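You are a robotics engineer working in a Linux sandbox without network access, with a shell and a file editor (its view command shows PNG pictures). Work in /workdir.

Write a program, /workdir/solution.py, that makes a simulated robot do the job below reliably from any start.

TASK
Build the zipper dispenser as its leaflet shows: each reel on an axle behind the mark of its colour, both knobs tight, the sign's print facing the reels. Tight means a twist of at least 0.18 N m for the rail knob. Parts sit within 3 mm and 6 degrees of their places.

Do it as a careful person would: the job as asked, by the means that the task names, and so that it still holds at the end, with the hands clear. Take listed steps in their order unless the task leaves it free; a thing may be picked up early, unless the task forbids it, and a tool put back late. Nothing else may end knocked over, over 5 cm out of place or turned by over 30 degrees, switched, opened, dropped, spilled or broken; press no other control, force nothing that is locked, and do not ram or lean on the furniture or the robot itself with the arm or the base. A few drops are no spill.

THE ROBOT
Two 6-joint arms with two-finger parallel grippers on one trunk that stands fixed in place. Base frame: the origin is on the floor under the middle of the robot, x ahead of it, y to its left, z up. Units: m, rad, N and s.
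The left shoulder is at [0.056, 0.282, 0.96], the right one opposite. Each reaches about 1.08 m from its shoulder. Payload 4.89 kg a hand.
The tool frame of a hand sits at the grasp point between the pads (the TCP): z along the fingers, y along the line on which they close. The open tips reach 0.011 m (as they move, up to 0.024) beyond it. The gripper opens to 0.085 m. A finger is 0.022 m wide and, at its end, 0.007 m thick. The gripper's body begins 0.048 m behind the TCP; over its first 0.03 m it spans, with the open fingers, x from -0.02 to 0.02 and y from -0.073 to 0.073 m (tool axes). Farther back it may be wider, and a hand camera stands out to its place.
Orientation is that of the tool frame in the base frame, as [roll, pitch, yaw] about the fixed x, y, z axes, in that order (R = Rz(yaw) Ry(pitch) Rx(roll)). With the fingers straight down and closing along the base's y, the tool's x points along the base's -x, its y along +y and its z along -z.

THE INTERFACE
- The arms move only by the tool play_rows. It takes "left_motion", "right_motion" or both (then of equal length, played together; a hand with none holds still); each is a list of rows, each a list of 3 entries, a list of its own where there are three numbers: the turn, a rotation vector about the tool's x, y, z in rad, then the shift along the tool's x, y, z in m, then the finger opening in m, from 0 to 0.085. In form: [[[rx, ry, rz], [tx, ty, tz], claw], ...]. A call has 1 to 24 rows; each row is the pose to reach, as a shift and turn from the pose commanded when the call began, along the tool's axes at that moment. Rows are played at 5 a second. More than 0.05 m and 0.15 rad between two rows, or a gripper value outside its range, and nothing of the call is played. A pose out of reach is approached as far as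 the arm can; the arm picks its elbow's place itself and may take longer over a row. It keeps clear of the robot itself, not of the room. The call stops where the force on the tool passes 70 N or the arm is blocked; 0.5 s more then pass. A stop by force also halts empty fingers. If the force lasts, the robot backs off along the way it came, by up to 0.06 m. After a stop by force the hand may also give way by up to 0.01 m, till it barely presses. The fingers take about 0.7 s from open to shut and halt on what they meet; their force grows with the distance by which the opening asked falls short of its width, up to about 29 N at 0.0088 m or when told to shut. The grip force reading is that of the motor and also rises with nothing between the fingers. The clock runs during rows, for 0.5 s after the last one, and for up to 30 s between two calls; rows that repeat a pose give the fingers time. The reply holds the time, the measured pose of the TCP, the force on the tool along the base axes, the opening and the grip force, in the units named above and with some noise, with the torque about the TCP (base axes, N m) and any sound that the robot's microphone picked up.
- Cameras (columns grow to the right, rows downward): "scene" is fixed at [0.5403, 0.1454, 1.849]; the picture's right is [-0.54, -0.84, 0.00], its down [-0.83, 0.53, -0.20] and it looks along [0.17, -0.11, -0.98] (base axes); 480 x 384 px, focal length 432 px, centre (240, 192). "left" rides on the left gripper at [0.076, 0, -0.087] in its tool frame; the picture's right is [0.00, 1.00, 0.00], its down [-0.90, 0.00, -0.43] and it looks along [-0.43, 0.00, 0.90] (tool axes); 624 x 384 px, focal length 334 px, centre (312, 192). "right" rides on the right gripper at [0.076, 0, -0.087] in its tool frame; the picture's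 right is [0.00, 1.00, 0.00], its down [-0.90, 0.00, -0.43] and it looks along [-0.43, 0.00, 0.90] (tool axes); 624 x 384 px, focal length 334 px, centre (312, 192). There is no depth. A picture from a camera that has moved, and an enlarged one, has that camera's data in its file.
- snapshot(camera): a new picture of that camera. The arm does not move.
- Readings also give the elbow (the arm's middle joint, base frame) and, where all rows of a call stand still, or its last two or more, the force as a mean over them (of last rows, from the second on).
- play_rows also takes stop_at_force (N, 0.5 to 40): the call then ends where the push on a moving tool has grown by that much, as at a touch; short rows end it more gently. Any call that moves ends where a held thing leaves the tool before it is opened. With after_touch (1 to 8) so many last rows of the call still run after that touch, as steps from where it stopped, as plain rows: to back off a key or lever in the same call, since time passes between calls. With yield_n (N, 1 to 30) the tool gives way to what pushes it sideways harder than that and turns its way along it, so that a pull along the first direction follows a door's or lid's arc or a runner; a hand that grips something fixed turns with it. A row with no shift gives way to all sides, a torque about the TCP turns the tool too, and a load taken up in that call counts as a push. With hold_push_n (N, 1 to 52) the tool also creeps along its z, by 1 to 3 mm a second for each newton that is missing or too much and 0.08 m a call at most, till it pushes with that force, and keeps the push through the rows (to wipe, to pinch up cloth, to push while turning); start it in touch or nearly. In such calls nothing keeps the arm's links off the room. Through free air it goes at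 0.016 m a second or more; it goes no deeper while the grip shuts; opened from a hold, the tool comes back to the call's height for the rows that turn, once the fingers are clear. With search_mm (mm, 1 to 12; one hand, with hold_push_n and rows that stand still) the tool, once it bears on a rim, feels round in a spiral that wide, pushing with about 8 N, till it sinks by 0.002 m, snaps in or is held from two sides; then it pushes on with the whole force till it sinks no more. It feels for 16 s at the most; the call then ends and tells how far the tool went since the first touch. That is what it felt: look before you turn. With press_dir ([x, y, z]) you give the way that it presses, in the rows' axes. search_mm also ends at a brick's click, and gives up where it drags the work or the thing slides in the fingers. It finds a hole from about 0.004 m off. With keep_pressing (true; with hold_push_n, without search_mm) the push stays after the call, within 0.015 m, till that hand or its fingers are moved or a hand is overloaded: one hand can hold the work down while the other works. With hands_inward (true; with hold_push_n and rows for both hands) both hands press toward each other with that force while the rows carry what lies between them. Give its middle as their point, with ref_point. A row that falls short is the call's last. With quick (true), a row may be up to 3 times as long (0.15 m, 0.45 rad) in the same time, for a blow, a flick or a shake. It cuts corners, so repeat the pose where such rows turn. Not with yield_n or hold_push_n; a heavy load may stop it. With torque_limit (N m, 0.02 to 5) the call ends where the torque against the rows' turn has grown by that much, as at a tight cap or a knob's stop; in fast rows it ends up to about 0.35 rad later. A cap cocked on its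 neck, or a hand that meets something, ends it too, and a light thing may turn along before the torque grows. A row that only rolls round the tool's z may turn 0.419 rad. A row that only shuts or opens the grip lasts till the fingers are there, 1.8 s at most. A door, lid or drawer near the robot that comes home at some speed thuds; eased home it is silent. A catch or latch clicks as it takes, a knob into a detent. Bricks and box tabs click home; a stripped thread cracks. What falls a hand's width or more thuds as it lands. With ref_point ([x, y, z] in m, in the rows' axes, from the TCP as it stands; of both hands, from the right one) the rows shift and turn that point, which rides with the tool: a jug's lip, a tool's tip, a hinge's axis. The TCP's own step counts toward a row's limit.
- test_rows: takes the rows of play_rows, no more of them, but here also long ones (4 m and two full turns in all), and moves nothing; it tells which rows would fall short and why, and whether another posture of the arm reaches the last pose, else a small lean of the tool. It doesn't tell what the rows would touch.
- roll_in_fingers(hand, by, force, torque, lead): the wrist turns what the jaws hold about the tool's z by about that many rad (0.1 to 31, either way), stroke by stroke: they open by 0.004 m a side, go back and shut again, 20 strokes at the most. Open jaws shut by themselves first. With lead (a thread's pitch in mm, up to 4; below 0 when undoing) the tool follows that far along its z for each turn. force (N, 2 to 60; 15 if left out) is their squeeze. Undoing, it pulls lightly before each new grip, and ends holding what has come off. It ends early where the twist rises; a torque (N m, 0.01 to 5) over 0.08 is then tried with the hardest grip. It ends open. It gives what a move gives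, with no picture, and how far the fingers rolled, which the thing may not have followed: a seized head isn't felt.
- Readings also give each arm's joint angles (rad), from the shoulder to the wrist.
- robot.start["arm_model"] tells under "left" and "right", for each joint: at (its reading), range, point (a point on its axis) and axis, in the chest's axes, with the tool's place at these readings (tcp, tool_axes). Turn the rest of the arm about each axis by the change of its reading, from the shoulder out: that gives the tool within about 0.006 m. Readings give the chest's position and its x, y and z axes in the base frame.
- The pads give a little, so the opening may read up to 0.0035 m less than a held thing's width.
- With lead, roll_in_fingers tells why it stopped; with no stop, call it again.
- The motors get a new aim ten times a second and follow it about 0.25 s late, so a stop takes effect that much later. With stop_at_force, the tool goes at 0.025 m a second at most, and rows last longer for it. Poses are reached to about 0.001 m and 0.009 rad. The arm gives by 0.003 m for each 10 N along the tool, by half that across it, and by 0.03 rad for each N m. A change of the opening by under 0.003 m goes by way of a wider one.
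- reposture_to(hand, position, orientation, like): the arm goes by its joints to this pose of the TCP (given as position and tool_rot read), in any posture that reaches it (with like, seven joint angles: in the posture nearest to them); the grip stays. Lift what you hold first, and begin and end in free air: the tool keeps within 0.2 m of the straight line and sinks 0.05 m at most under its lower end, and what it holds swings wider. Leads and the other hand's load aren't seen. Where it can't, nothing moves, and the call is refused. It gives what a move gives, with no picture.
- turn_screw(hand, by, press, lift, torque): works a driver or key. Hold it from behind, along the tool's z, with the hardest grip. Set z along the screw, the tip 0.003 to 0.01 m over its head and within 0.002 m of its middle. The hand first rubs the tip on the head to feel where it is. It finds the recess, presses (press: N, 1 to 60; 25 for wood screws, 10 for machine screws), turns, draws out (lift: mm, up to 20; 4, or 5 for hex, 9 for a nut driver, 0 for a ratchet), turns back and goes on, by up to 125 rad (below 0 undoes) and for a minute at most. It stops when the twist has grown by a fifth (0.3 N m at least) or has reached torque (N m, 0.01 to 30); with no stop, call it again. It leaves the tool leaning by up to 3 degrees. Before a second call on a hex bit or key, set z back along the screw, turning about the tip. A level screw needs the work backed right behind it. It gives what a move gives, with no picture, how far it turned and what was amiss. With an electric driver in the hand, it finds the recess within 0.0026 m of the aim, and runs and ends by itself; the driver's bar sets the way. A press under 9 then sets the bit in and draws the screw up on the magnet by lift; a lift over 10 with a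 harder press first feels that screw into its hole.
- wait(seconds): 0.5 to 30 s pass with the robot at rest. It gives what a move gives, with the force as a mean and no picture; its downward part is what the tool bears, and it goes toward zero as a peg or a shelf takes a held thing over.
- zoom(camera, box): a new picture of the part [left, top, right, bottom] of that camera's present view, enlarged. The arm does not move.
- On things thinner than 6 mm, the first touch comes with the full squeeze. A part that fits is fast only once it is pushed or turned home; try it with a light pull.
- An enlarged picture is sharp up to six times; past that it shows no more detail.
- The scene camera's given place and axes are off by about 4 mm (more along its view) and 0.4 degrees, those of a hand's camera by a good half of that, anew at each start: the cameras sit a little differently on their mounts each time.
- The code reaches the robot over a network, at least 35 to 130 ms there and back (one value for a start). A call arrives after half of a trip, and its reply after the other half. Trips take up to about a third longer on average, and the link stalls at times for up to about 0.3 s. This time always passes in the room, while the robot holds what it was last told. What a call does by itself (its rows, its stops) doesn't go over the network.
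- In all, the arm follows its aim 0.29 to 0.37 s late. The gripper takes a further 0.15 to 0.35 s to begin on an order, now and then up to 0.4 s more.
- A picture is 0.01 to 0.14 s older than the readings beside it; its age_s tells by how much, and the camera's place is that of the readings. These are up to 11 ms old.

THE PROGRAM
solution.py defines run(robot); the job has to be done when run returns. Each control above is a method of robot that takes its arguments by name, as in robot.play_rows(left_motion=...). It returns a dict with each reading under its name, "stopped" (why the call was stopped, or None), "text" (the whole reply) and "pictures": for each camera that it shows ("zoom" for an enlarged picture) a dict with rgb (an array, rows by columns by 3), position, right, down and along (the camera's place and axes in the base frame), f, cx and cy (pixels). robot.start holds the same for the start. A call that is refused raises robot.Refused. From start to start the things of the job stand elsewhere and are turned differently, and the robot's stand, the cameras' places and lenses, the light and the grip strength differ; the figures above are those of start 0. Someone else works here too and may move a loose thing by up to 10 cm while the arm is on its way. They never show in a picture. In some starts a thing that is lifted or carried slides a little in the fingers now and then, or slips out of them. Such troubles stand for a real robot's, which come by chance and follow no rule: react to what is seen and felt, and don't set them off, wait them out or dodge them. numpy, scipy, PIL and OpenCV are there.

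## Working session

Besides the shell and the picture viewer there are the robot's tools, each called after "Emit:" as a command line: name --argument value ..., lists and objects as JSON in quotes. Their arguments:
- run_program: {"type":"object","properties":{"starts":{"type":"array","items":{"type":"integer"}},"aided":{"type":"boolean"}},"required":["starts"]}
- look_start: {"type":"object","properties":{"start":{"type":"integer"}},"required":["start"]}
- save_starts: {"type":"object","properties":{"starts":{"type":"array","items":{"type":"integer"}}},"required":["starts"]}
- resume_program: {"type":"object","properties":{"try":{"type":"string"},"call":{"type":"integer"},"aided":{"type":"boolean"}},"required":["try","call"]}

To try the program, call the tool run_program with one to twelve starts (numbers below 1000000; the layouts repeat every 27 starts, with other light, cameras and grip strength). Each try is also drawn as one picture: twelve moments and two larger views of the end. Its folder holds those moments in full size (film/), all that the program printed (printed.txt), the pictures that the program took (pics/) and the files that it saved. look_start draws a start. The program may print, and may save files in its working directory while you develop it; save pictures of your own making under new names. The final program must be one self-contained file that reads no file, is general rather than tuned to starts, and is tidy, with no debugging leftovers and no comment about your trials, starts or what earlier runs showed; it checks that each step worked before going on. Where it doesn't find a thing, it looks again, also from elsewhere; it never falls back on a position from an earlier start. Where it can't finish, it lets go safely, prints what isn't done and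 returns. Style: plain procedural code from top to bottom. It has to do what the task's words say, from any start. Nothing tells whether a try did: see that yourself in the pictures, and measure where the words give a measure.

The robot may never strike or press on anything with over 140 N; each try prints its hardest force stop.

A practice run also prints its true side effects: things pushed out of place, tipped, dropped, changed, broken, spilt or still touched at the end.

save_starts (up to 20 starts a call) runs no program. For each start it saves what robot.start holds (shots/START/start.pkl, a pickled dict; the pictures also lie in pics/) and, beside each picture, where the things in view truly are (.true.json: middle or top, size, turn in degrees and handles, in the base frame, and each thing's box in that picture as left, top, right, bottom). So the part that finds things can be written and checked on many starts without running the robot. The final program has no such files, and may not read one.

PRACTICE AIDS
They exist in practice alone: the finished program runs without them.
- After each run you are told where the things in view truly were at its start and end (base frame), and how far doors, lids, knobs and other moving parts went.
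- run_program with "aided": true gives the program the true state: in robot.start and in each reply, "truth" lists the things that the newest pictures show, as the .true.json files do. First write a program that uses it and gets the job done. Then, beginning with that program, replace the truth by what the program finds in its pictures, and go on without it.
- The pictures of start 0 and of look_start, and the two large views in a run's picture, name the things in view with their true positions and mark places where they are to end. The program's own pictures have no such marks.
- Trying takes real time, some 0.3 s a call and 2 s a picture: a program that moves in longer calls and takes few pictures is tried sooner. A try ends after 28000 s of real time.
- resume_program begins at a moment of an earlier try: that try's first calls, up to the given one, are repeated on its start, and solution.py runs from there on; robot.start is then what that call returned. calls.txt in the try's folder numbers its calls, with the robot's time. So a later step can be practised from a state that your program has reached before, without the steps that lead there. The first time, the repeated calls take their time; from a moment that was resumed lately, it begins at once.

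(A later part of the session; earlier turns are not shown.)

```bash
cd /workdir; cat src/p6_task.py
```

```text
# --------------------------------------------------------------- the steps

def region(T, x, y, z):
    """Points over a box (mm) in the frame T."""
    return place(T, skin([box(x, y, z)], 0.015))


def insert(hand, goal, way, anchor, sights, force, short=2 * MM, beyond=3 * MM, rub=True):
    """Lines the held part up and pushes it along its way, till no more than short is left.

    Gives the goal as the hand's own readings have it.
    """
    kind = STATE["held"][hand]["kind"]
    if carry(hand, goal, way):
        slide(hand, shift(2 * way) @ goal, 0.004)
        raise Trouble(f"something is in the {kind}'s way")
    for _ in range(4):
        aim = line_up(hand, goal, way, anchor, sights)
        left = push(hand, aim, way, force, beyond=beyond)
        if left > short and rub:
            wiggle(hand, way)
            left = push(hand, aim, way, force, beyond=beyond)
        if left < short:
            return aim
        slide(hand, shift(way) @ aim, 0.004)
    raise Trouble(f"the {kind} doesn't go in")


def leave_seated(hand, goal):
    """Lets go of a part and makes sure that it sits at its goal; gives that part."""
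    part = STATE["held"][hand]
    let_go(hand)
    part["pose"] = goal
    views = [picture(either, middle_of(part), 0.22) for either in HANDS if not is_parked(either)]
    if not is_seated(part, against_base(views)):
        raise Trouble(f"the {part['kind']} doesn't sit in its place")
    part["seat"] = inv(STATE["base"]["pose"]) @ goal
    return part


def fit_upright(mortise):
    goals, way = same_poses("upright", on_base(mortise)), 0.022 * EZ
    hand, goal = fetch(candidates("upright", goals, way), goals, way)
    aim = insert(hand, goal, way, STATE["base"], [region(goal, (-18, 18), (-7, 7), (4, 50))], 5, 8 * MM, 0)
    push(hand, aim, way, 15, beyond=6 * MM)
    return leave_seated(hand, goal)


def fit_rail(middle):
    goals, way = same_poses("rail", on_base(middle)), (STUD_HEIGHT + 6) * MM * EZ
    hand, goal = fetch(candidates("rail", goals, way), goals, way)
    ends = [region(on_base(stud), (-9, 9), (-13, 13), (15, 46)) for stud in STUDS]
    insert(hand, goal, way, STATE["base"], ends, 5)
    return leave_seated(hand, goal)


def start_knob(goals):
    """Sets a knob on a stud and feels that it has dropped over its end; gives that knob and its hand."""
    way = (STUD_HEIGHT - RAIL_HEIGHT + 7) * MM * EZ
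    hand, goal = fetch(candidates("knob", goals, way), goals, way, most_lean=0.05)
    knob, sights = STATE["held"][hand], [region(goal, (-13, 13), (-13, 13), (3, 22))] * 2
    for _ in range(3):
        insert(hand, goal, way, STATE["base"], sights, 4, 12 * MM, rub=False)
        touching = tool(hand)
        felt = play(hand, [STATE["aim"][hand]] * 3, hold_push_n=8, search_mm=4)
        STATE["aim"][hand] = tool(hand)
        if felt and "held from two sides" in felt and (knob["pose"] - goal)[2, 3] < 8.5 * MM:
            if (touching - tool(hand))[2, 3] < 2 * MM:
                settle(hand, touching)
            return knob, hand
        slide(hand, shift(way) @ knob["pose"], 0.004)
    raise Trouble("the knob doesn't find its stud")


def fit_knob(stud):
    goals = same_poses("knob", on_base(stud, RAIL_HEIGHT))
    begun = [(knob, None) for knob in loose_parts("knob")
             if distance(knob["pose"], goals[0]) < 0.008 and inspect(knob) and knob["pose"][2, 2] > 0.9]
    knob, hand = begun[0] if begun else start_knob(goals)
    # The wrist turns about its own axis, so the knob has to lie on that.
    if hand and (np.hypot(*(tool(hand) - knob["pose"])[:2, 3]) > 2 * MM or tool(hand)[2, 2] > -0.998):
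        let_go(hand)
        hand = None
    if not hand:
        knob["pose"] = shift((knob["pose"] - goals[0])[2, 3] * EZ) @ goals[0]
        picking = pick_costs(knob, obstacles([knob]), most_lean=0.05)
        plan = best_plan("knob", picking, picking)
        hand = plan["hand"]
        take_hold(knob, plan)
    for _ in range(6):
        stopped = call("roll_in_fingers", hand=hand, by=25, force=20, torque=KNOB_TORQUE, lead=1.0)["stopped"]
        STATE["aim"][hand] = tool(hand)
        if stopped and "torque asked for" in stopped:
            return leave_seated(hand, goals[0])
        if stopped and "nothing" in stopped:
            break
    let_go(hand)
    raise Trouble("the knob doesn't get tight")


def tape_hue(reel):
    rings = ((42.5, 8), (42.5, -8), (33, 13.5), (33, -13.5))
    points = place(reel["pose"], np.vstack([circle(*ring, 1, 48)[:, :3] for ring in rings]))
    return hue(colour_at(reel["views"], points[points[:, 2] >= np.percentile(points[:, 2], 80)], solids_of(reel)))


def reel_for(mark):
    """The loose reel that goes behind a mark, when each free mark gets the reel most like it."""
    marks = [free for free in MARKS if (fit_reel, free) not in STATE["placed"]]
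    reels = loose_parts("reel")
    reels += itertools.islice(confirmed_doubts("reel"), max(len(marks) - len(reels), 0))
    if len(reels) < len(marks):
        raise Trouble("a reel is not to be seen")
    unlike = np.array([[np.sum((tape - STATE["hues"][free]) ** 2) for free in marks] for tape in map(tape_hue, reels)])
    order = min(itertools.permutations(range(len(reels)), len(marks)),
                key=lambda order: unlike[order, range(len(marks))].sum())
    return reels[order[marks.index(mark)]]


def axle_in(reel):
    """How far along its bore a reel's views show an axle; None if they show none."""
    slack, others = (3e-4, 3e-4, 0.003, 0.01, 0.01, 0.01), all_solids()
    fits = [fit({"kind": "axle", "pose": reel["pose"] @ shift(z * EZ)}, reel["views"], 2 * MM, others, slack, reel["pose"])
            for z in np.arange(-0.016, 0.017, 0.004)]
    best = max(fits, key=lambda axle: axle["support"])
    return spot(inv(reel["pose"]), middle_of(best))[2] if best["support"] > 0.45 else None


def thread_axle(reel):
    """Pushes an axle through a reel's bore."""
    goals, length = same_poses("axle", reel["pose"]), 0.043
    ways = length * goals[:, :3, 2]
    hand, goal = fetch(candidates("axle", goals, ways), goals, ways)
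    axle = STATE["held"][hand]
    STATE["threaded"] = True
    sights = [region(goal, (-8, 8), (-8, 8), (14, 40))]
    insert(hand, goal, length * goal[:3, 2], reel, sights, 2.5, 4 * MM, -1 * MM, rub=False)
    let_go(hand)
    STATE["parts"] = [part for part in STATE["parts"] if part is not axle]


def centre_axle(reel, offset):
    """Pinches the axle's ends, so that it stands out alike on both sides of the reel."""
    middle, axis = middle_of(reel), reel["pose"][:3, 2]
    ways = [spot(turn(a * axis), -EZ) for a in np.radians(np.arange(-45, 46, 15))]
    pinches = np.array([frame(z, np.cross(side * axis, z), middle + (4 * MM - tip_reach(AXLE_LENGTH)) * z)
                        for z in ways for side in (1, -1)])
    hand, opening = nearer_hand(middle), min(AXLE_LENGTH + ROOM + 2 * abs(offset), WIDEST)
    park(other(hand))
    set_claw(hand, opening)
    free = clearance(hand, pinches, opening, obstacles([reel]), [PARKED[other(hand)]]) >= 2 * MM
    if not go_to_best(hand, pinches[free] @ shift(-APPROACH * EZ), 3 * (1 + pinches[free, 2, 2])):
        raise Trouble("there is no way to the axle's ends")
    over = STATE["aim"][hand]
    stopped = go_straight(hand, over @ shift(APPROACH * EZ), 0.005, stop_at_force=3)
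    width = opening if stopped else set_claw(hand, AXLE_LENGTH - 4 * MM)
    set_claw(hand, opening)
    go_straight(hand, over)
    if abs(width - AXLE_LENGTH) > 2.5 * MM:
        raise Trouble("the axle isn't felt in the reel")


def fit_reel(mark):
    seat = on_base((MORTISES[0][0], mark[1], 0), AXLE_HEIGHT) @ turn(np.pi / 2 * EX)
    goals, way = same_poses("reel", seat), 0.028 * EZ
    reel = reel_for(mark)
    if not inspect(reel):
        raise Trouble("the reel isn't where it was")
    offset = axle_in(reel) if STATE["threaded"] else None
    if offset is None:
        thread_axle(reel)
        if not inspect(reel):
            raise Trouble("the reel didn't stay in its cradle")
        offset = axle_in(reel) or 0
    centre_axle(reel, offset)
    hand, goal = fetch([reel], goals, way)
    insert(hand, goal, way, STATE["base"], [region(seat, (-8, 8), (18, 36), (-25, 25))], 3, rub=False)
    leave_seated(hand, goal)
    STATE["threaded"] = False
    return reel


def print_forward(sign):
    """The sign, its pose turned so that the printed side, with its blue band on top, is toward -x."""
    band = np.array([(-3, y, z) for y in range(-72, 73, 12) for z in (110, 125, 144)]) * MM
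    middle = shift(0.075 * EZ)
    poses = [sign["pose"] @ middle @ turn(np.pi * axis) @ inv(middle) for axis in (0 * EZ, EX, EY, EZ)]
    views = sign["views"] + nearest_views(STATE["map"]["views"], middle_of(sign), 12)
    hues = np.array([hue(colour_at(views, place(T, band), solids_of(sign))) for T in poses])
    sign["pose"] = poses[np.argmax(hues[:, 2] - hues[:, 0])]
    return sign


def fit_sign(slot):
    """The sign enters with one corner, slides to that end of the slot, and is then set level."""
    goals, way = on_base(slot, -SLOT_DEPTH)[None], (SLOT_DEPTH + 6) * MM * EZ
    hand, goal = fetch(map(print_forward, candidates("sign", goals, way)), goals, way, most_lean=1.45)
    sign, side = STATE["held"][hand], 1 if hand == "right" else -1
    tipped = nudged(np.eye(4), np.array([0, 0, 0, -0.09 * side, 0, 0]), np.array([0, 0.08 * side, 0.008]))
    entry = goal @ shift((0, -0.005 * side, 0.006)) @ tipped
    corner = region(goal, (-3, 3), (68 * side, 84 * side), (SLOT_DEPTH + 2, SLOT_DEPTH + 25))
    for _ in range(3):
        aim = insert(hand, entry, SLOT_DEPTH * MM * EZ, STATE["base"], [corner] * 2, 2.5, 3 * MM, 0)
        slide(hand, shift(0.007 * side * goal[:3, 1]) @ aim, 1 * MM, stop_at_force=2.5)
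        go_straight(hand, tool_for(hand, sign["pose"] @ inv(tipped)), 2 * MM, stop_at_force=5)
        aim = aim @ inv(entry) @ goal
        if angle(sign["pose"], aim) < 0.03 and push(hand, aim, way, 6, beyond=5 * MM) < 2.5 * MM:
            return leave_seated(hand, goal)
        slide(hand, shift(way) @ sign["pose"], 0.004)
    raise Trouble("the sign doesn't go in")


# ----------------------------------------------------------------- the job

STEPS = {(step, at): f"{name} {number}" if len(places) > 1 else name
         for step, name, places in ((fit_upright, "upright", MORTISES), (fit_rail, "rail", [RAIL_MIDDLE]),
                                    (fit_knob, "knob", STUDS), (fit_reel, "reel", MARKS),
                                    (fit_sign, "sign", [SIGN_SLOT]))
         for number, at in enumerate(places, 1)}
MOST_TRIES = 5


def begin(robot):
    pictures = robot.start["pictures"]
    STATE.update(robot=robot, readings=dict(robot.start), held={}, parts=[], placed={}, refuted=[], threaded=False,
                 chance=np.random.default_rng(0), claw={hand: WIDEST for hand in HANDS},
                 mount={camera: np.eye(4) for camera in pictures},
                 white={hand: np.full(3, 200.0) for hand in HANDS})
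    STATE["tried grasps"] = []
    STATE["aim"] = {hand: tool(hand) for hand in HANDS}
    STATE["lens"] = {camera: make_view(shot, camera, (), WIDEST if camera in HANDS else None)
                     for camera, shot in pictures.items()}


def build():
    """Takes the steps that are left, in the leaflet's order, and looks the result over."""
    if "hues" not in STATE:
        find_base()
    clear_hands()
    survey()
    for step, at in STEPS:
        if (step, at) not in STATE["placed"]:
            STATE["placed"][step, at] = step(at)
            STATE["tried grasps"].clear()
    clear_hands()
    views = sweep("right", [-0.09]) + sweep("left", [0.09])
    follow_base(views)
    check_placed(views)


def run(robot):
    begin(robot)
    tries = collections.Counter()
    while len(STATE["placed"]) < len(STEPS) and max(tries.values(), default=0) < MOST_TRIES:
        try:
            build()
        except (Trouble, robot.Refused) as trouble:
            print(f"Looking the bench over again: {trouble}")
        tries[len(STATE["placed"])] += 1
    try:
        clear_hands()
    except (Trouble, robot.Refused) as trouble:
        print(f"The hands aren't clear: {trouble}")
    left = [name for step, name in STEPS.items() if step not in STATE["placed"]]
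    print("Not done: " + ", ".join(left) if left else "The dispenser is built.")
```

```bash
cd /workdir; cat dev/tail_log.py dev/tail_common.py dev/vt.py dev/ed.py build.sh lg.sh; sed -n 270,282p src/p2_vision.py; ls; ls -d tries/* 2>/dev/null | head -30
```

```text
DEV['dir']=os.getcwd();DEV['logfile']=open('log.txt','a')
def wrap(name,after):
    f=globals()[name]
    def g(*a,**k):
        t=time.process_time();r=f(*a,**k);after(r,time.process_time()-t,*a,**k);return r
    g.__name__=name;globals()[name]=g
def after_inspect(r,t,part):
    log('inspect',r,show(part),f'cpu {t:.1f}')
    overlay('inspect_'+part['kind'],DEV['views'][-3:] if not r else part['views'],[part],all_solids([part]))
wrap('inspect',after_inspect)
DEV['views']=[]
def after_picture(r,t,*a,**k): DEV['views']=DEV['views'][-3:]+[r]
wrap('picture',after_picture)
def after_refit(r,t,part,views,others,slack,axes=None,*a,**k):
    who=sys._getframe(2).f_code.co_name
    if who not in ('take_hold','is_seated','follow_base'): return
    axes=shift(middle_of(part)) if axes is None else axes
    d=inv(axes)@r['pose']@inv(part['pose'])@axes
    log(' refit',who,part['kind'],f"sup {r['support']:.2f}",'moved',(middle_of(r)-middle_of(part))@axes[:3,:3]*1000,np.degrees(turn_vector(d)),*[f"{v['camera'][0]} {v['support']:.2f} {(spot(v['correction'],middle_of(part))-middle_of(part))*1000}" for v in views if 'correction' in v])
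    anchor=sys._getframe(2).f_locals.get('anchor',STATE['base'] if who=='is_seated' else None)
    if len(views)<=4: overlay(who+'_'+part['kind'],views,[r]+([anchor] if anchor else []),all_solids([p for p in STATE['parts'] if p is anchor or (p['kind']==part['kind'] and distance(p['pose'],part['pose'])<0.012)]))
wrap('refit',after_refit)
def after_fingers(r,t,hand,views,others,at):
    f=sys._getframe(2);who=f.f_code.co_name;part=STATE['held'][hand]
    d=inv(at)@r['pose']@inv(part['grip']);q=inv(at)@r['pose']@inv(part['square grip'])
    log(' fingers',who,part['kind'],f"sup {r['support']:.2f} w {float(reading(hand,'grip_width'))*1000:.1f}",'moved',(middle_of(r)-middle_of(dict(part,pose=at@part['grip'])))@at[:3,:3]*1000,np.degrees(turn_vector(d)),'off square %.1f'%np.degrees(np.linalg.norm(turn_vector(q))),*[f"{v['camera'][0]} {v['support']:.2f} {(spot(v['correction'],middle_of(part))-middle_of(part))*1000}" for v in views if 'correction' in v],f'cpu {t:.0f}')
    anchor=f.f_locals.get('anchor')
    overlay(who+'_'+part['kind'],views,[r]+([anchor] if anchor else []),all_solids([part,anchor]) if anchor else others)
wrap('find_in_fingers',after_fingers)
def after_wiggle(r,t,hand,way): log('  wiggle',reading(hand,'ft_force'))
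wrap('wiggle',after_wiggle)
def after_let(r,t,hand): log('  let go',hand)
wrap('let_go',after_let)
_take_hold=take_hold
def take_hold(part,plan):
    G=plan['from']@inv(plan['grip']);H=plan['to']@inv(plan['grip'])
    log('plan',plan['hand'],f"cost {plan['cost']:.2f} w {plan['width']*1000:.0f}",'rest' if plan.get('rest') else '','z pick',G[:3,2]*100,'z place',H[:3,2]*100,'tcp in part',inv(plan['grip'])[:3,3]*1000,'to',plan['to'][:3,3]*1000,'skew %.0f'%np.degrees(offness(part,plan['from'])[1]))
    _take_hold(part,plan)
    log(' picked, width',reading(plan['hand'],'grip_width')*1000,'force',reading(plan['hand'],'ft_force'))
def after_survey(r,t):
    log('survey',len(STATE['map']['views']),f'cpu {t:.0f}')
    for p in STATE['parts']: log('    ',show(p),f"lik {p.get('likeness',0):.2f}")
    for p in STATE['doubtful']:
        if p['support']>0.4: log('     ?',show(p),f"lik {p.get('likeness',0):.2f}")
    H=obstacles()[0]
    im=cv2.applyColorMap(np.clip((H-0.72)*1300,0,255).astype(np.uint8),cv2.COLORMAP_TURBO)[::-1,::-1]
    cv2.imwrite(f"map{DEV['calls']}.png",np.hstack([im,np.clip(STATE['map']['colours']*220,0,255).astype(np.uint8)[::-1,::-1,::-1]]))
wrap('survey',after_survey)
def after_push(r,t,hand,*a,**k): log('  push left %.1f'%(r*1000),reading(hand,'ft_force'),reading(hand,'moment')*1000)
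wrap('push',after_push)
def after_axle_in(r,t,reel): log('  axle_in',r)
wrap('axle_in',after_axle_in)
def after_plan(r,t,part,*a): log(f'  plan_move cost {r["cost"]:.2f} cpu {t:.0f}')
wrap('plan_move',after_plan)
def after_claw(r,t,hand,o):
    if sys._getframe(2).f_code.co_name=='centre_axle': log('  pinch',o*1000,r*1000)
wrap('set_claw',after_claw)
def after_seated(r,t,part,views):
    if not r: log('  NOT SEATED',show(part))
wrap('is_seated',after_seated)
class Trouble(Exception):
    def __init__(s,m):
        super().__init__(m);log('TROUBLE',m)
def before(name):
    f=globals()[name]
    def g(*a):
        log('=====',name,a);checkpoint(name[4:] if a else name);return f(*a)
    g.__name__=name;globals()[name]=g
for n in ('fit_upright','fit_rail','fit_knob','fit_reel','fit_sign','clear_hands'): before(n)
STEPS={(globals()[f.__name__],at):name for (f,at),name in STEPS.items()}
_run=run
def run(robot):
    import traceback
    try: _run(robot)
    except Exception: log(traceback.format_exc());print(traceback.format_exc()[-600:])
    log('END',len(STATE['placed']))
def resume_from(paths,skip=True):
    "makes run() go on from the checkpoint that suits the start"
    import glob
    def begin(robot):
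        best=None
        for p in paths:
            p=glob.glob('/workdir/runs/'+p+'*.pkl')[0]
            r=Uk(open(p,'rb')).load()['readings']
            d=abs(r['t']-robot.start['t'])/100+sum(np.linalg.norm(np.subtract(r[h+'_position'],robot.start[h+'_position'])) for h in HANDS)
            if best is None or d<best[0]: best=(d,p)
        Uk.memo_.clear();restore(best[1],robot);log('resumed',best)
    globals()['begin']=begin
    for name in ('survey','clear_hands') if skip else ():
        def once(name=name,f=globals()[name]): globals()[name]=f
        globals()[name]=once


# ======================= development only
import pickle, time, os, sys
np.set_printoptions(precision=1,suppress=True,linewidth=200)
DEV={'calls':0,'t0':time.time(),'n':0}
_call=call
def call(name,**kw):
    DEV['calls']+=1
    r=_call(name,**kw)
    if r.get('stopped'): log(f"    {name} stopped:",r['stopped'][:110])
    if 'truth' in r: DEV['truth']=r['truth']
    for line in r.get('text','').split('\n'):
        if line.startswith(('sound','heard')) or 'microphone' in line: log('    SOUND',line[:150])
    return r
def log(*a): print(f"[{DEV['calls']} t={STATE['readings'].get('t',0):.0f} real={time.time()-DEV['t0']:.0f}]",*a,flush=True,file=DEV.get('logfile',sys.stdout))
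class Pk(pickle.Pickler):
    def persistent_id(self,o):
        if isinstance(o,dict) and 'tones' in o:
            if 'file' not in o:
                DEV['n']+=1;o['file']=f"{DEV['dir']}/v{DEV['calls']}_{DEV['n']}.pkl"
                pickle.dump({k:v for k,v in o.items() if k!='tones'},open(os.path.basename(o['file']),'wb'))
            return o['file']
        if o is STATE.get('robot'): return 'robot'
        if callable(o) and getattr(o,'__name__','').startswith('fit_'): return 'fn:'+o.__name__
class Uk(pickle.Unpickler):
    memo_={}
    def persistent_load(self,f):
        if f=='robot': return None
        if f.startswith('fn:'): return globals()[f[3:]]
        if f not in self.memo_:
            v=pickle.load(open(f,'rb'));v['tones']=tones_of(v['rgb']);v.setdefault('slack',0.0006);self.memo_[f]=v
        return self.memo_[f]
def checkpoint(tag):
    with open(f"ck_{DEV['calls']}_{tag}.pkl",'wb') as f: Pk(f).dump(STATE)
    log('checkpoint',tag)
def restore(path,robot=None):
    STATE.clear();STATE.update(Uk(open(path,'rb')).load());STATE['robot']=robot
    DEV['calls']=int(os.path.basename(path).split('_')[1])
    if 'placed' not in STATE:
        STATE['placed']={};STATE['threaded']=False;STATE['hues']=dict(zip(MARKS,STATE['hues']))
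        for p in STATE['parts']:
            if p.get('placed'):
                p['seat']=inv(STATE['base']['pose'])@p['pose']
                k=min([k for k in STEPS if k[0].__name__=='fit_'+p['kind']],key=lambda k:abs(k[1][1]*MM-p['seat'][1,3]));STATE['placed'][k]=p
    STATE.setdefault('tried grasps',[])
    for p in STATE['held'].values(): p.setdefault('square grip',p['grip'])
    if robot is not None: STATE['readings'].update(robot.start)
def show(part): 
    T=part['pose'];return f"{part['kind']} {middle_of(part)*1000} tilt {np.degrees(np.arccos(np.clip(T[2,2],-1,1))):.1f} yaw {np.degrees(np.arctan2(T[1,0],T[0,0])):.1f} sup {part.get('support',0):.2f}"
def overlay(name,views,parts,others=()):
    ims=[]
    for view in views:
        im=view['rgb'].copy()
        for part in parts:
            if len(parts)==1 and len(views)>1 and 'correction' not in view: parts=[part]=[fit(part,[dict(view,slack=1e-5)],1.5*MM,others,(0.0006,)*3+(1e-4,)*3)]
            pts,miss,_,pix,found=match_edges(part,view,1.2*MM,list(others)+[s for p in parts if p is not part for s in solids_of(p)])
            ok=found&(np.abs(miss)<np.hypot(0.7*pix,0.35*MM))
            for p,o in zip(project(view,pts),ok): cv2.circle(im,tuple(int(round(x*16)) for x in p),22,(0,255,0) if o else (255,0,0),-1,cv2.LINE_AA,4)
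        ims.append(im)
    cv2.imwrite(f"o{DEV['calls']:04d}_{name}.jpg",np.hstack(ims)[...,::-1])
import sys,pickle,time,glob,os
os.environ['OMP_NUM_THREADS']='1'
for f in sorted(glob.glob('/workdir/src/p*.py')): exec(compile(open(f).read(),f,'exec'))
from PIL import Image
np.set_printoptions(precision=2,suppress=True,linewidth=200)
def save(ims,cols=1,name='/tmp/a.png'):
    w=max(i.shape[1] for i in ims);h=max(i.shape[0] for i in ims)
    M=np.zeros((h*((len(ims)+cols-1)//cols),w*cols,3),np.uint8)
    for k,i in enumerate(ims):
        if i.ndim==2: i=np.dstack([i]*3)
        M[(k//cols)*h:(k//cols)*h+i.shape[0],(k%cols)*w:(k%cols)*w+i.shape[1]]=i
    Image.fromarray(M).save(name)
def hcol(H):
    im=cv2.applyColorMap(np.clip((np.nan_to_num(H,nan=0.72)-0.72)*1750,0,255).astype(np.uint8),cv2.COLORMAP_TURBO)[::-1,::-1,::-1].copy()
    return im
def ccol(C): return np.clip(C*220,0,255).astype(np.uint8)[::-1,::-1].copy()
def reset():
    STATE.clear();STATE.update(mount={c:np.eye(4) for c in HANDS+('scene',)},white={c:np.full(3,200.) for c in HANDS+('scene',)})
def draw(view,parts,others=(),k=1):
    im=cv2.resize(view['rgb'],None,fx=k,fy=k,interpolation=cv2.INTER_CUBIC)
    for part in parts:
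        pts,miss,_,pix,found=match_edges(part,view,1.2*MM,others)
        ok=found&(np.abs(miss)<np.hypot(0.7*pix,0.35*MM))
        for p,o in zip((project(view,pts)+0.5)*k-0.5,ok): cv2.circle(im,tuple(int(round(x*16)) for x in p),16,(0,255,0) if o else (255,0,0),-1,cv2.LINE_AA,4)
    return im
exec(open('/workdir/dev/tail_common.py').read())
import json
def load_view(run,n,hand,width):
    zs=[int(l.split()[0]) for l in open(f'/workdir/runs/{run}/calls.txt') if l.split()[-1]=='zoom']
    fs=sorted(glob.glob(f'/workdir/runs/{run}/pics/*_zoom.json'),key=lambda f:int(os.path.basename(f).split('_')[0]));assert len(fs)==len(zs),(len(fs),len(zs))
    f=fs[np.searchsorted(zs,n)]
    d=json.load(open(f));d['rgb']=np.array(Image.open(f[:-4]+'png').convert('RGB'))
    v=make_view(d,hand);T=v['given']@inv(CAMERA)
    v['blockers']=moved(T,finger_solids(width));v['opening']=width
    return v,T
def set_tool(hand,T,width):
    STATE['readings'].update({hand+'_position':T[:3,3],hand+'_tool_rot':Rotation.from_matrix(T[:3,:3]).as_euler('xyz'),hand+'_grip_width':width})
class F:
    def __init__(s,name): s.name='/workdir/src/'+name; s.t=open(s.name).read()
    def rep(s,a,b):
        assert s.t.count(a)==1,(a,s.t.count(a)); s.t=s.t.replace(a,b); s.save()
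    def fn(s,name,text):
        "replace a whole top-level function"
        a=s.t.index('def '+name+'('); b=s.t.find('\n\n\n',a); b=len(s.t) if b<0 else b
        s.t=s.t[:a]+text.strip('\n')+(s.t[b:] or '\n'); s.save()
    def save(s): open(s.name,'w').write(s.t)
p1,p2,p3,p4,p5,p6=[F(n) for n in ('p1_shapes.py','p2_vision.py','p3_motion.py','p4_survey.py','p5_grasp.py','p6_task.py')]
#!/bin/bash
cd /workdir
if [ -z "$1" ]; then cat src/p*.py > solution.py; else cat src/p*.py dev/tail_common.py "$@" > solution.py; fi
python3 -m py_compile solution.py && wc -l solution.py
#!/bin/bash
# lg.sh run from to
grep -v "^\S* t=\S* real=\S*      " runs/$1/log.txt | grep -v checkpoint | sed 's/ t=[0-9]* real=[0-9]*//' | sed 's/play_rows stopped: stopped in row/stop/; s/: the force on the tool changed by as much.*/ F/' | awk -v a=${2:-0} -v b=${3:-99999} '{n=substr($1,2)+0; if (n>=a && n<=b) print}' | cut -c1-${4:-190}
        points = np.dstack([grid, np.full(grid.shape[:2], z)])
        total, count = 0, 0
        for view in views:
            pixels = project(view, points)
            tones = sample(cv2.GaussianBlur(view["tones"].mean(2) * TONE_STEP, (0, 0), 0.8), pixels)
            shown = in_picture(view, pixels) & (sample(clear_mask(view), pixels) > 0)
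            total, count = total + shown * (tones - cv2.GaussianBlur(tones, (0, 0), 4)), count + shown
        plan = (total / np.maximum(count, 1)).astype(np.float32)
        plan += np.float32(0.02) * np.sign(np.sin(grid[..., 0] * 700) * np.sin(grid[..., 1] * 700))
        for yaw in np.arange(-45, 46, 3):
            turned = ndimage.rotate(drawing, yaw, reshape=False, order=1)
            _, score, _, at = cv2.minMaxLoc(cv2.matchTemplate(plan, turned, cv2.TM_CCOEFF_NORMED))
            if score > best[0]:
__pycache__
build.sh
dev
lg.sh
mont.py
pics
runs
shots
solution.py
src
start0
tr.py
```

```bash
cd /workdir; ls runs; ./lg.sh 018_start3 0 9999 170 | tail -n 170
```

```text
014_start0
014_start1
014_start2
014_start5
014_start8
014_start9
015_start8
016_start0
016_start1
016_start2
016_start3
016_start4
016_start5
017_start2
018_start0
018_start1
018_start2
018_start3
018_start4
018_start5
[431]     roll_in_fingers stopped: the twist at the wrist rose to the torque asked for
[433]   let go right
[435]  refit is_seated knob sup 0.68 moved [-0.6  0.5 -0.2] [-0.  0.  0.] l 0.62 [ 0.1  0.1 -0. ] r 0.88 [ 0.6  0.  -0.7]
[435] ===== fit_reel ((-42, 84, 0),)
[440] inspect True reel [745.  297.5 790.6] tilt 90.0 yaw -0.2 sup 0.89 cpu 1.0
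[444] inspect True axle [653.3 407.6 767.2] tilt 90.1 yaw -0.0 sup 0.79 cpu 0.8
[444]   plan_move cost 0.97 cpu 0
[444] plan left cost 0.97 w 12  z pick [ -0.   17.6 -98.4] z place [ -0.1 -17.3 -98.5] tcp in part [  0.  -15.8  30.8] to [745.  297.5 790.6] skew 0
[447]  refit take_hold axle sup 0.75 moved [ 0.3  1.  -0.2] [ 0. -0.  0.]
[450]  picked, width 11.6 force [-2.7 -0.7 -0.1]
[452]  fingers check_grip axle sup 0.74 w 11.6 moved [-1.4 -0.1  1.6] [ 0.1  2.2 -0.5] off square 2.5 cpu 0
[455]  fingers check_grip axle sup 0.70 w 11.6 moved [-1.4 -0.4 -1.1] [ 0.1 -3.8 -0.3] off square 1.6 cpu 0
[460]  fingers line_up axle sup 0.80 w 11.6 moved [ 4.4 -0.2  0.1] [ 0.   1.5 -0. ] off square 0.9 l 0.59 [ 0.3  0.9 -0.1] r 0.85 [ 0.9  0.1 -0.1] cpu 0
[464]   push left 1.1 [-0.7 -0.3  0.1] [20. 40. 30.]
[466]   let go left
[471] inspect True reel [745.  297.9 791. ] tilt 90.0 yaw -0.0 sup 0.76 cpu 1.0
[471]   axle_in -0.004948951684105529
[472]   pinch 71.89790336821106 72.2
[476]   pinch 45.0 48.9
[477]   pinch 71.89790336821106 72.1
[478]   plan_move cost 0.43 cpu 0
[478] plan left cost 0.43 w 26  z pick [   0.     0.1 -100. ] z place [  -0.    0. -100.] tcp in part [47.5 -0.   0. ] to [814.1 156.5 820.5] skew 0
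[481]  refit take_hold reel sup 0.83 moved [ 0.4 -0.  -0.6] [-0.  -0.   0.1]
[484]  picked, width 26.1 force [ 0.5 -0.7 -0.2]
[486]  fingers check_grip reel sup 0.71 w 26.1 moved [-0.2  0.1 -0.3] [ 0.1  0.  -0.1] off square 0.3 cpu 0
[488]  fingers check_grip reel sup 0.71 w 26.1 moved [0.3 0.1 0.3] [ 0.1  0.  -0.1] off square 0.5 cpu 0
[493]  fingers line_up reel sup 0.82 w 26.1 moved [ 1.1 -0.1  0.4] [ 0.  -0.2  0.2] off square 0.5 l 0.83 [ 1.  -0.4  0.2] r 0.36 [0. 0. 0.] cpu 0
[496]     stop 22 (left hand) F
[496]   push left -1.0 [-0.9  0.5  0.3] [-20.   0.  30.]
[498]   let go left
[500]  refit is_seated reel sup 0.83 moved [-1.3  0.1 -0.1] [0.  0.4 0. ] l 0.87 [ 0.9 -0.6  0.4] r 0.86 [ 2.3 -0.5 -0.3]
[500] ===== fit_reel ((-42, 28, 0),)
[505] inspect True reel [863.1 417.6 792.3] tilt 90.0 yaw 179.9 sup 0.88 cpu 0.8
[510] inspect True axle [ 647.5 -232.5  766.8] tilt 90.0 yaw -0.1 sup 0.79 cpu 0.8
[510]   plan_move cost 1.02 cpu 0
[510] plan left cost 1.02 w 12  z pick [ -0.1 -17.4 -98.5] z place [  0.1  17.3 -98.5] tcp in part [  0.  -15.8  30.8] to [863.1 417.6 792.3] skew 0
[515]  refit take_hold axle sup 0.77 moved [ 0.6 -0.   0.1] [ 0.1 -0.   0.1]
[518]  picked, width 12.0 force [-2.9  1.2  0. ]
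[520]  fingers check_grip axle sup 0.68 w 12.0 moved [-0.4 -0.2  0.1] [ 0.  -0.4  0.2] off square 0.3 cpu 0
[523]  fingers check_grip axle sup 0.42 w 11.6 moved [-0.2 -0.5  0.5] [ 0.  -0.9  0.2] off square 1.2 cpu 1
[527]  fingers check_grip axle sup 0.87 w 11.6 moved [ 1.1 -0.4  0.2] [ 0.  -0.9  0.2] off square 1.1 cpu 0
[532]  fingers line_up axle sup 0.68 w 11.6 moved [-0.5  0.3 -2.8] [-0.  -0.1 -0.2] off square 1.3 l 0.33 [0. 0. 0.] r 0.86 [0.8 0.9 2.3] cpu 0
[535]     stop 10 (left hand) F
[535]   push left 33.5 [-0.3 -0.3  0.3] [  0.  40. -30.]
[539]  fingers line_up axle sup 0.69 w 11.6 moved [ 0.7 -0.1 -0.1] [ 0.  -0.7  0.1] off square 2.0 l 0.33 [0. 0. 0.] r 0.86 [0.5 0.6 2.4] cpu 0
[543]   push left 1.4 [-0.6  0.  -0.6] [  0. -10. -30.]
[545]   let go left
[552] inspect True reel [862.8 418.1 791.7] tilt 90.1 yaw 179.9 sup 0.83 cpu 0.8
[552]   axle_in -0.0010130521612826682
[553]   pinch 64.02610432256533 64.4
[556]   pinch 45.0 49.3
[557]   pinch 64.02610432256533 64.5
[558]   plan_move cost 0.43 cpu 0
[558] plan left cost 0.43 w 26  z pick [   0.1   -0.1 -100. ] z place [  -0.    0. -100.] tcp in part [47.5 -0.   0. ] to [814.  100.5 820.5] skew 0
[561]  refit take_hold reel sup 0.83 moved [ 0.4  0.2 -0.2] [-0.1  0.   0. ]
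[564]  picked, width 26.1 force [ 0.  -0.4 -0.1]
[566]  fingers check_grip reel sup 0.68 w 26.1 moved [ 0.2  0.3 -0. ] [ 0.4  0.  -0. ] off square 0.3 cpu 0
[569]  fingers check_grip reel sup 0.74 w 26.1 moved [-2.9 -0.   4.9] [-0.   0.  -0.1] off square 0.3 cpu 0
[574]  fingers line_up reel sup 0.84 w 26.1 moved [ 1.8  0.5 -3.5] [ 0.5 -0.2  0.4] off square 0.9 l 0.82 [ 0.5 -1.   0.2] r 0.81 [ 2.2 -0.7 -0.1] cpu 0
[578]     stop 2 (left hand) F
[578]   push left -1.2 [0.6 0.7 0.4] [ 30.  10. -10.]
[580]   let go left
[582]  refit is_seated reel sup 0.87 moved [-1.2  0.   0.3] [0.3 0.8 0. ] l 0.85 [ 0.9 -0.7 -0.3] r 0.91 [ 2.2 -0.4 -0.4]
[582] ===== fit_reel ((-42, -28, 0),)
[587] inspect True reel [745.3 418.1 790.9] tilt 90.1 yaw -0.0 sup 0.82 cpu 0.8
[593] inspect True axle [ 647.3 -142.4  766.6] tilt 90.3 yaw 0.0 sup 0.83 cpu 0.7
[593]   plan_move cost 1.02 cpu 0
[593] plan left cost 1.02 w 12  z pick [  0.1 -16.9 -98.6] z place [  0.   17.6 -98.4] tcp in part [  0.  -15.8  30.8] to [745.3 418.1 790.9] skew 0
[598]  refit take_hold axle sup 0.79 moved [ 1.  -0.   0.3] [ 0. -0.  0.]
[601]  picked, width 11.5 force [-4.2  0.3  0.8]
[603]  fingers check_grip axle sup 0.53 w 11.5 moved [-0.3 -0.2 -0.5] [ 0.  -0.7  0.1] off square 0.8 cpu 0
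[606]  fingers check_grip axle sup 0.63 w 11.5 moved [-0.4 -0.2  0.4] [ 0.  -0.   0.2] off square 0.8 cpu 0
[612]  fingers line_up axle sup 0.70 w 11.5 moved [-2.2 -0.3 -0.1] [ 0.  -0.6  0.1] off square 1.4 l 0.33 [0. 0. 0.] r 0.87 [1.1 0.9 0.7] cpu 0
[616]   push left 1.2 [-0.6 -1.  -0.1] [10. 20.  0.]
[618]   let go left
[625] inspect True reel [745.1 418.6 790.9] tilt 90.1 yaw -0.2 sup 0.81 cpu 0.7
[625]   axle_in 0.0042601397561498056
[626]   pinch 70.52027951229961 71.2
[629]   pinch 45.0 49.0
[630]   pinch 70.52027951229961 71.2
[631]   plan_move cost 0.43 cpu 0
[631] plan left cost 0.43 w 26  z pick [  -0.     0.2 -100. ] z place [  -0.    0. -100.] tcp in part [47.5 -0.   0. ] to [814.   44.5 820.5] skew 0
[634]  refit take_hold reel sup 0.83 moved [ 0.6  0.  -0.6] [-0.1  0.   0.1]
[637]  picked, width 26.0 force [-0.1  0.5  0.2]
[639]  fingers check_grip reel sup 0.69 w 26.0 moved [-2.5 -0.3  4.8] [-0.3 -0.  -0.1] off square 0.6 cpu 0
[641]  fingers check_grip reel sup 0.71 w 26.0 moved [ 0.4 -0.2  0.8] [-0.2 -0.  -0.1] off square 0.8 cpu 0
[646]  fingers line_up reel sup 0.88 w 26.0 moved [ 1.5  0.1 -5. ] [0.2 0.5 0.5] off square 0.6 l 0.80 [ 0.2 -0.7  0.7] r 0.89 [ 1.9 -0.7  0. ] cpu 0
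[649]     stop 22 (left hand) F
[649]   push left -1.3 [-0.2 -0.3  0.1] [-30.   0.   0.]
[651]   let go left
[653]  refit is_seated reel sup 0.89 moved [-1.3  0.2  0.4] [0.4 0.6 0. ] l 0.88 [ 0.8 -0.9 -0.3] r 0.94 [ 1.9 -0.4 -0.2]
[653] ===== fit_reel ((-42, -84, 0),)
[658] inspect True reel [863.1 297.8 791.9] tilt 89.9 yaw 0.1 sup 0.84 cpu 0.7
[662] inspect True axle [653.3 317.8 767.2] tilt 89.4 yaw 0.8 sup 0.78 cpu 0.6
[662]   plan_move cost 1.04 cpu 0
[662] plan left cost 1.04 w 12  z pick [ 10.7  16.4 -98.1] z place [ -0.   17.2 -98.5] tcp in part [  0.  -15.8  30.8] to [863.1 297.8 791.9] skew 0
[665]  refit take_hold axle sup 0.80 moved [0.2 0.8 0. ] [-0. -0. -0.]
[668]  picked, width 11.4 force [-1.  -1.1  0.3]
[670]  fingers check_grip axle sup 0.74 w 11.4 moved [-1.5  0.1  0.7] [-0.   4.5  0.1] off square 4.4 cpu 0
[672]  fingers check_grip axle sup 0.81 w 11.4 moved [ 0.3 -0.  -0.5] [-0.   1.1  0. ] off square 5.5 cpu 0
[677]  fingers line_up axle sup 0.84 w 11.4 moved [ 0.3  0.2 -0.8] [-0.  -4.9  0.1] off square 0.6 l 0.69 [-0.6  0.3  0.1] r 0.81 [1.1 0.3 1.8] cpu 0
[681]   push left 1.0 [0.6 0.3 0. ] [  0.  10. -20.]
[683]   let go left
[688] inspect True reel [863.1 297.8 791.6] tilt 90.5 yaw 0.0 sup 0.72 cpu 0.7
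[688]   axle_in 0.0016684292556606861
[689]   pinch 65.33685851132137 65.4
[693]   pinch 45.0 49.2
[694]   pinch 65.33685851132137 65.19999999999999
[695]   plan_move cost 0.60 cpu 0
[695] plan left cost 0.60 w 26  z pick [  -0.     0.9 -100. ] z place [ 25.9  -0.  -96.6] tcp in part [51.5  0.  -0. ] to [813.9 -11.5 820.5] skew 0
[698]  refit take_hold reel sup 0.78 moved [ 0.3  0.2 -0.1] [-0.3 -0.   0.2]
[701]  picked, width 26.1 force [0.3 0.  0.5]
[703]  fingers check_grip reel sup 0.70 w 26.1 moved [-2.8 -0.1  5.5] [ 0.  -0.  -0.1] off square 0.2 cpu 0
[706]  fingers check_grip reel sup 0.74 w 26.1 moved [-0.2 -0.1  1.2] [-0.   0.  -0.1] off square 0.3 cpu 0
[712]  fingers line_up reel sup 0.87 w 26.1 moved [ 2.4 -0.2 -5.3] [ 0.3 -0.1  0.5] off square 0.3 l 0.31 [0. 0. 0.] r 0.50 [1.7 0.3 0.2] cpu 0
[716]   push left -1.3 [ 0.8 -0.2  2.7] [-30. -50.  30.]
[718]   let go left
[720]  refit is_seated reel sup 0.86 moved [-1.3 -0.5 -0.5] [-0.3 -0.1 -0. ] l 0.72 [-0.1 -0.8  0.2] r 0.78 [ 1.6 -0.2  0.6]
[720] ===== fit_sign ((67, 0, 0),)
[725] inspect True sign [ 898.2 -203.6  831.8] tilt 5.5 yaw 0.1 sup 0.65 cpu 2.0
[725]   plan_move cost inf cpu 1
[733] inspect False sign [1061.8  224.3  812.1] tilt 0.8 yaw 73.6 sup 0.21 cpu 4.6
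[739] inspect False sign [1063.9  266.7  813.7] tilt 1.5 yaw 14.5 sup 0.12 cpu 4.4
[739] TROUBLE no such part is to be seen where it can be gripped
[739] ===== clear_hands ()
[877]  refit follow_base base sup 0.77 moved [-1.2  0.3 -0.4] [0.  0.  0.4]
[877]  refit is_seated upright sup 0.72 moved [-0.1 -0.2  0.4] [ 0.2  0.2 -0. ]
[877]  refit is_seated upright sup 0.64 moved [ 0.  -0.4  1. ] [ 0.1 -0.2 -0.2]
[877]  refit is_seated upright sup 0.67 moved [0.6 0.3 0.5] [0.1 0.1 0.1]
[877]  refit is_seated upright sup 0.67 moved [0.5 0.3 0.8] [-0.1  0.4 -0.4]
[877]  refit is_seated upright sup 0.80 moved [ 0.5 -0.2  0.9] [0.3 0.2 0. ]
[877]  refit is_seated rail sup 0.67 moved [-0.4  0.1  1.6] [-0.1 -0.5 -0.1]
[877]  refit is_seated knob sup 0.69 moved [-0.2  0.2 -2.2] [-0.  0.  0.]
[877]  refit is_seated knob sup 0.70 moved [-0.8  0.1 -2.3] [ 0. -0. -0.]
[877]  refit is_seated reel sup 0.72 moved [-1.4 -0.3 -0.4] [-0.1  0.2 -0. ]
[877]  refit is_seated reel sup 0.62 moved [ 0.3  0.  -0.6] [-0.1  0.3 -0. ]
[877]  refit is_seated reel sup 0.68 moved [ 0.7  0.2 -0.3] [ 0.1 -0.   0. ]
[877]  refit is_seated reel sup 0.80 moved [ 0.5  0.  -0.2] [-0.3 -0.4  0. ]
[877] survey 64 cpu 60
[877] ===== fit_sign ((67, 0, 0),)
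[881] inspect True sign [ 896.9 -197.7  826.9] tilt 6.0 yaw 0.0 sup 0.71 cpu 0.6
[881]   plan_move cost 1.46 cpu 0
[881] plan right cost 1.46 w 5  z pick [ -9.   50.3 -85.9] z place [ -0.3  50.  -86.6] tcp in part [ -0.  -27.5 148. ] to [868.7  73.2 756.1] skew 0
[885]  refit take_hold sign sup 0.73 moved [-0.3  0.2 -0. ] [-0.2 -0.2 -0.1]
[888]  picked, width 4.8 force [ 0.2 -0.2 -0.8]
[890]  fingers check_grip sign sup 0.84 w 4.8 moved [-1.4 -0.   0.7] [ 0.1  0.  -0.1] off square 0.0 cpu 0
[892]  fingers check_grip sign sup 0.82 w 4.8 moved [ 0.1  0.1 -0.7] [ 0.   0.1 -0. ] off square 0.1 cpu 0
[900]  fingers line_up sign sup 0.78 w 4.8 moved [ 0.6 -0.1 -1.2] [-0.  -0.1 -0. ] off square 0.1 r 0.33 [0. 0. 0.] l 0.69 [-0.2 -0.2 -0.3] l 0.82 [-0.2  0.9 -0.6] cpu 0
[903]   push left 0.6 [-1.2  0.3 -1.5] [-40.   0. -20.]
[906]     stop 10 (right hand) F
[906]   push left 0.6 [-0.3  0.3  1.1] [-20.  10.  30.]
[908]   let go right
[910]  refit is_seated sign sup 0.85 moved [ 0.3  0.1 -0.5] [-0.5  0.2 -0.2] l 0.71 [-0.2  0.2 -0.8] r 0.55 [0.3 0.  0. ]
[910] ===== clear_hands ()
[937]  refit follow_base base sup 0.67 moved [-0.1 -0.4  0.3] [0. 0. 0.]
[937]  refit is_seated upright sup 0.82 moved [-0.1 -0.9 -0.3] [-0.1  0.   0. ]
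[937]  refit is_seated upright sup 0.65 moved [0.2 0.2 0.6] [-0.2 -0.3 -0.2]
[937]  refit is_seated upright sup 0.63 moved [ 0.1 -0.3  0.3] [-0.6  0.3  0.1]
[937]  refit is_seated upright sup 0.66 moved [ 0.1 -0.2 -0.1] [-0.   0.7 -0.5]
[937]  refit is_seated upright sup 0.69 moved [ 0.2 -0.6 -0. ] [-0.3  0.5  0.1]
[937]  refit is_seated rail sup 0.69 moved [-0.4 -0.6  0.2] [ 0.  -0.9 -0.2]
[937]  refit is_seated knob sup 0.59 moved [ 0.2 -0.2 -1.6] [ 0.  0. -0.]
[937]  refit is_seated knob sup 0.66 moved [-0.5  0.6 -1.6] [-0.  0. -0.]
[937]  refit is_seated reel sup 0.64 moved [-1.3  0.1 -0.1] [-0.3 -0.1  0. ]
[937]  refit is_seated reel sup 0.67 moved [-0.4 -0.   0.1] [ 0.2  0.8 -0. ]
[937]  refit is_seated reel sup 0.76 moved [-1.   0.8  0.3] [-0.3  0.2 -0. ]
[937]  refit is_seated reel sup 0.78 moved [-0.3 -0.1 -0.3] [-0.2  0.3  0. ]
[937]  refit is_seated sign sup 0.81 moved [ 0.5  0.7 -0.1] [ 0.  -0.3  0.2]
[937] ===== clear_hands ()
[937] END 13
```

```bash
cd /workdir; ./lg.sh 018_start4 0 9999 200 | grep -n -A32 "===== fit_sign" | cut -c1-220 | head -70; ls runs/018_start4 | grep -i sign; ls runs/018_start4/film
```

```text
286:[1255] ===== fit_sign ((67, 0, 0),)
287-[1260] inspect True sign [ 896.9 -297.5  827.2] tilt 5.9 yaw 0.0 sup 0.79 cpu 1.9
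288-[1260]   plan_move cost 0.87 cpu 0
289-[1260] plan right cost 0.87 w 5  z pick [ -9.7  34.4 -93.4] z place [ -0.1  34.2 -94. ] tcp in part [ -0.   -2.4 141.6] to [869.4 -27.1 756.8] skew 0
290-[1264]  refit take_hold sign sup 0.60 moved [-0.8  0.7  0.4] [-0.3 -0.5  0.2]
291-[1267]  picked, width 4.7 force [ 0.3 -0.4 -0.4]
292-[1269]  fingers check_grip sign sup 0.75 w 4.7 moved [0.4 0.1 4.7] [ 0.1  0.2 -0.1] off square 0.2 cpu 0
293-[1271]  fingers check_grip sign sup 0.79 w 4.7 moved [0.1 0.  1.8] [0.1 0.4 0.1] off square 0.4 cpu 0
294-[1278]  fingers line_up sign sup 0.77 w 4.7 moved [ 1.1 -0.3 -2. ] [0.1 0.1 0. ] off square 0.6 r 0.00 [0. 0. 0.] l 0.62 [-0.2  0.3 -0.2] l 0.83 [-0.   0.2 -0.1] cpu 0
295-[1281]   push left 0.6 [-0.8 -1.1 -0.7] [-30.  50. -10.]
296-[1282]     stop 11 (right hand) F
297-[1284]   push left -4.8 [-1.2 -1.4  0.7] [-170.  130.  -10.]
298-[1286]   let go right
299-[1288]  refit is_seated sign sup 0.67 moved [-0.4  1.3  1.7] [-0.6 -1.5  1.1] l 0.74 [-0.   0.1 -0.1] r 0.69 [1.1 0.1 0.4]
300-[1288] ===== clear_hands ()
301-[1315]  refit follow_base base sup 0.92 moved [ 0.  -0.2  0.2] [0. 0. 0.]
302-[1315]  refit is_seated upright sup 0.82 moved [ 0.2  0.1 -0.7] [-0.1  0.  -0. ]
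303-[1315]  refit is_seated upright sup 0.74 moved [-0.3 -0.6  0.1] [ 0.4  0.2 -0. ]
304-[1315]  refit is_seated upright sup 0.74 moved [ 0.1 -0.3  0.3] [-0.1  0.2  0.1]
305-[1315]  refit is_seated upright sup 0.73 moved [-0.2  0.   0.3] [ 0.1  0.5 -0.3]
306-[1315]  refit is_seated upright sup 0.76 moved [-0.5  0.3  0.1] [ 0.4 -0.2 -0.3]
307-[1315]  refit is_seated rail sup 0.84 moved [ 0.4  1.7 -0.5] [ 0.  -0.1  0.2]
308-[1315]  refit is_seated knob sup 0.69 moved [ 0.1 -0.1 -1.4] [ 0.  0. -0.]
309-[1315]  refit is_seated knob sup 0.80 moved [-0.6  0.3 -1.2] [-0. -0.  0.]
310-[1315]  refit is_seated reel sup 0.73 moved [-1.4  1.  -0.6] [ 0.1 -0.5  0. ]
311-[1315]  refit is_seated reel sup 0.87 moved [-0.1  0.3  0.4] [-0.6  0.2 -0. ]
312-[1315]  refit is_seated reel sup 0.85 moved [-0.5 -0.2 -0.9] [ 0.4  0.  -0. ]
313-[1315]  refit is_seated reel sup 0.89 moved [-0.3 -0.9  0. ] [-0.2 -0.3 -0. ]
314-[1315]  refit is_seated sign sup 0.64 moved [-6.8  0.7 -5.7] [ 0.1 -0.8 -0. ]
315-[1321]  refit is_seated sign sup 0.73 moved [-2.3  0.6 -1.2] [ 0.1 -1.7  0.1] r 0.83 [ 0.6 -1.1 -0.2] r 0.71 [0.8 0.2 0.1] r 0.83 [ 0.9 -0.8 -0.2]
316-[1321] ===== clear_hands ()
317-[1323] END 13
ck_1255_sign.pkl
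o1260_inspect_sign.jpg
o1264_take_hold_sign.jpg
o1269_check_grip_sign.jpg
o1271_check_grip_sign.jpg
o1278_line_up_sign.jpg
o1288_is_seated_sign.jpg
o1321_is_seated_sign.jpg
00_0s.png
01_60s.png
02_140s.png
03_229s.png
04_383s.png
05_597s.png
06_931s.png
07_1169s.png
08_1473s.png
09_1902s.png
10_2601s.png
11_2887s.png
```

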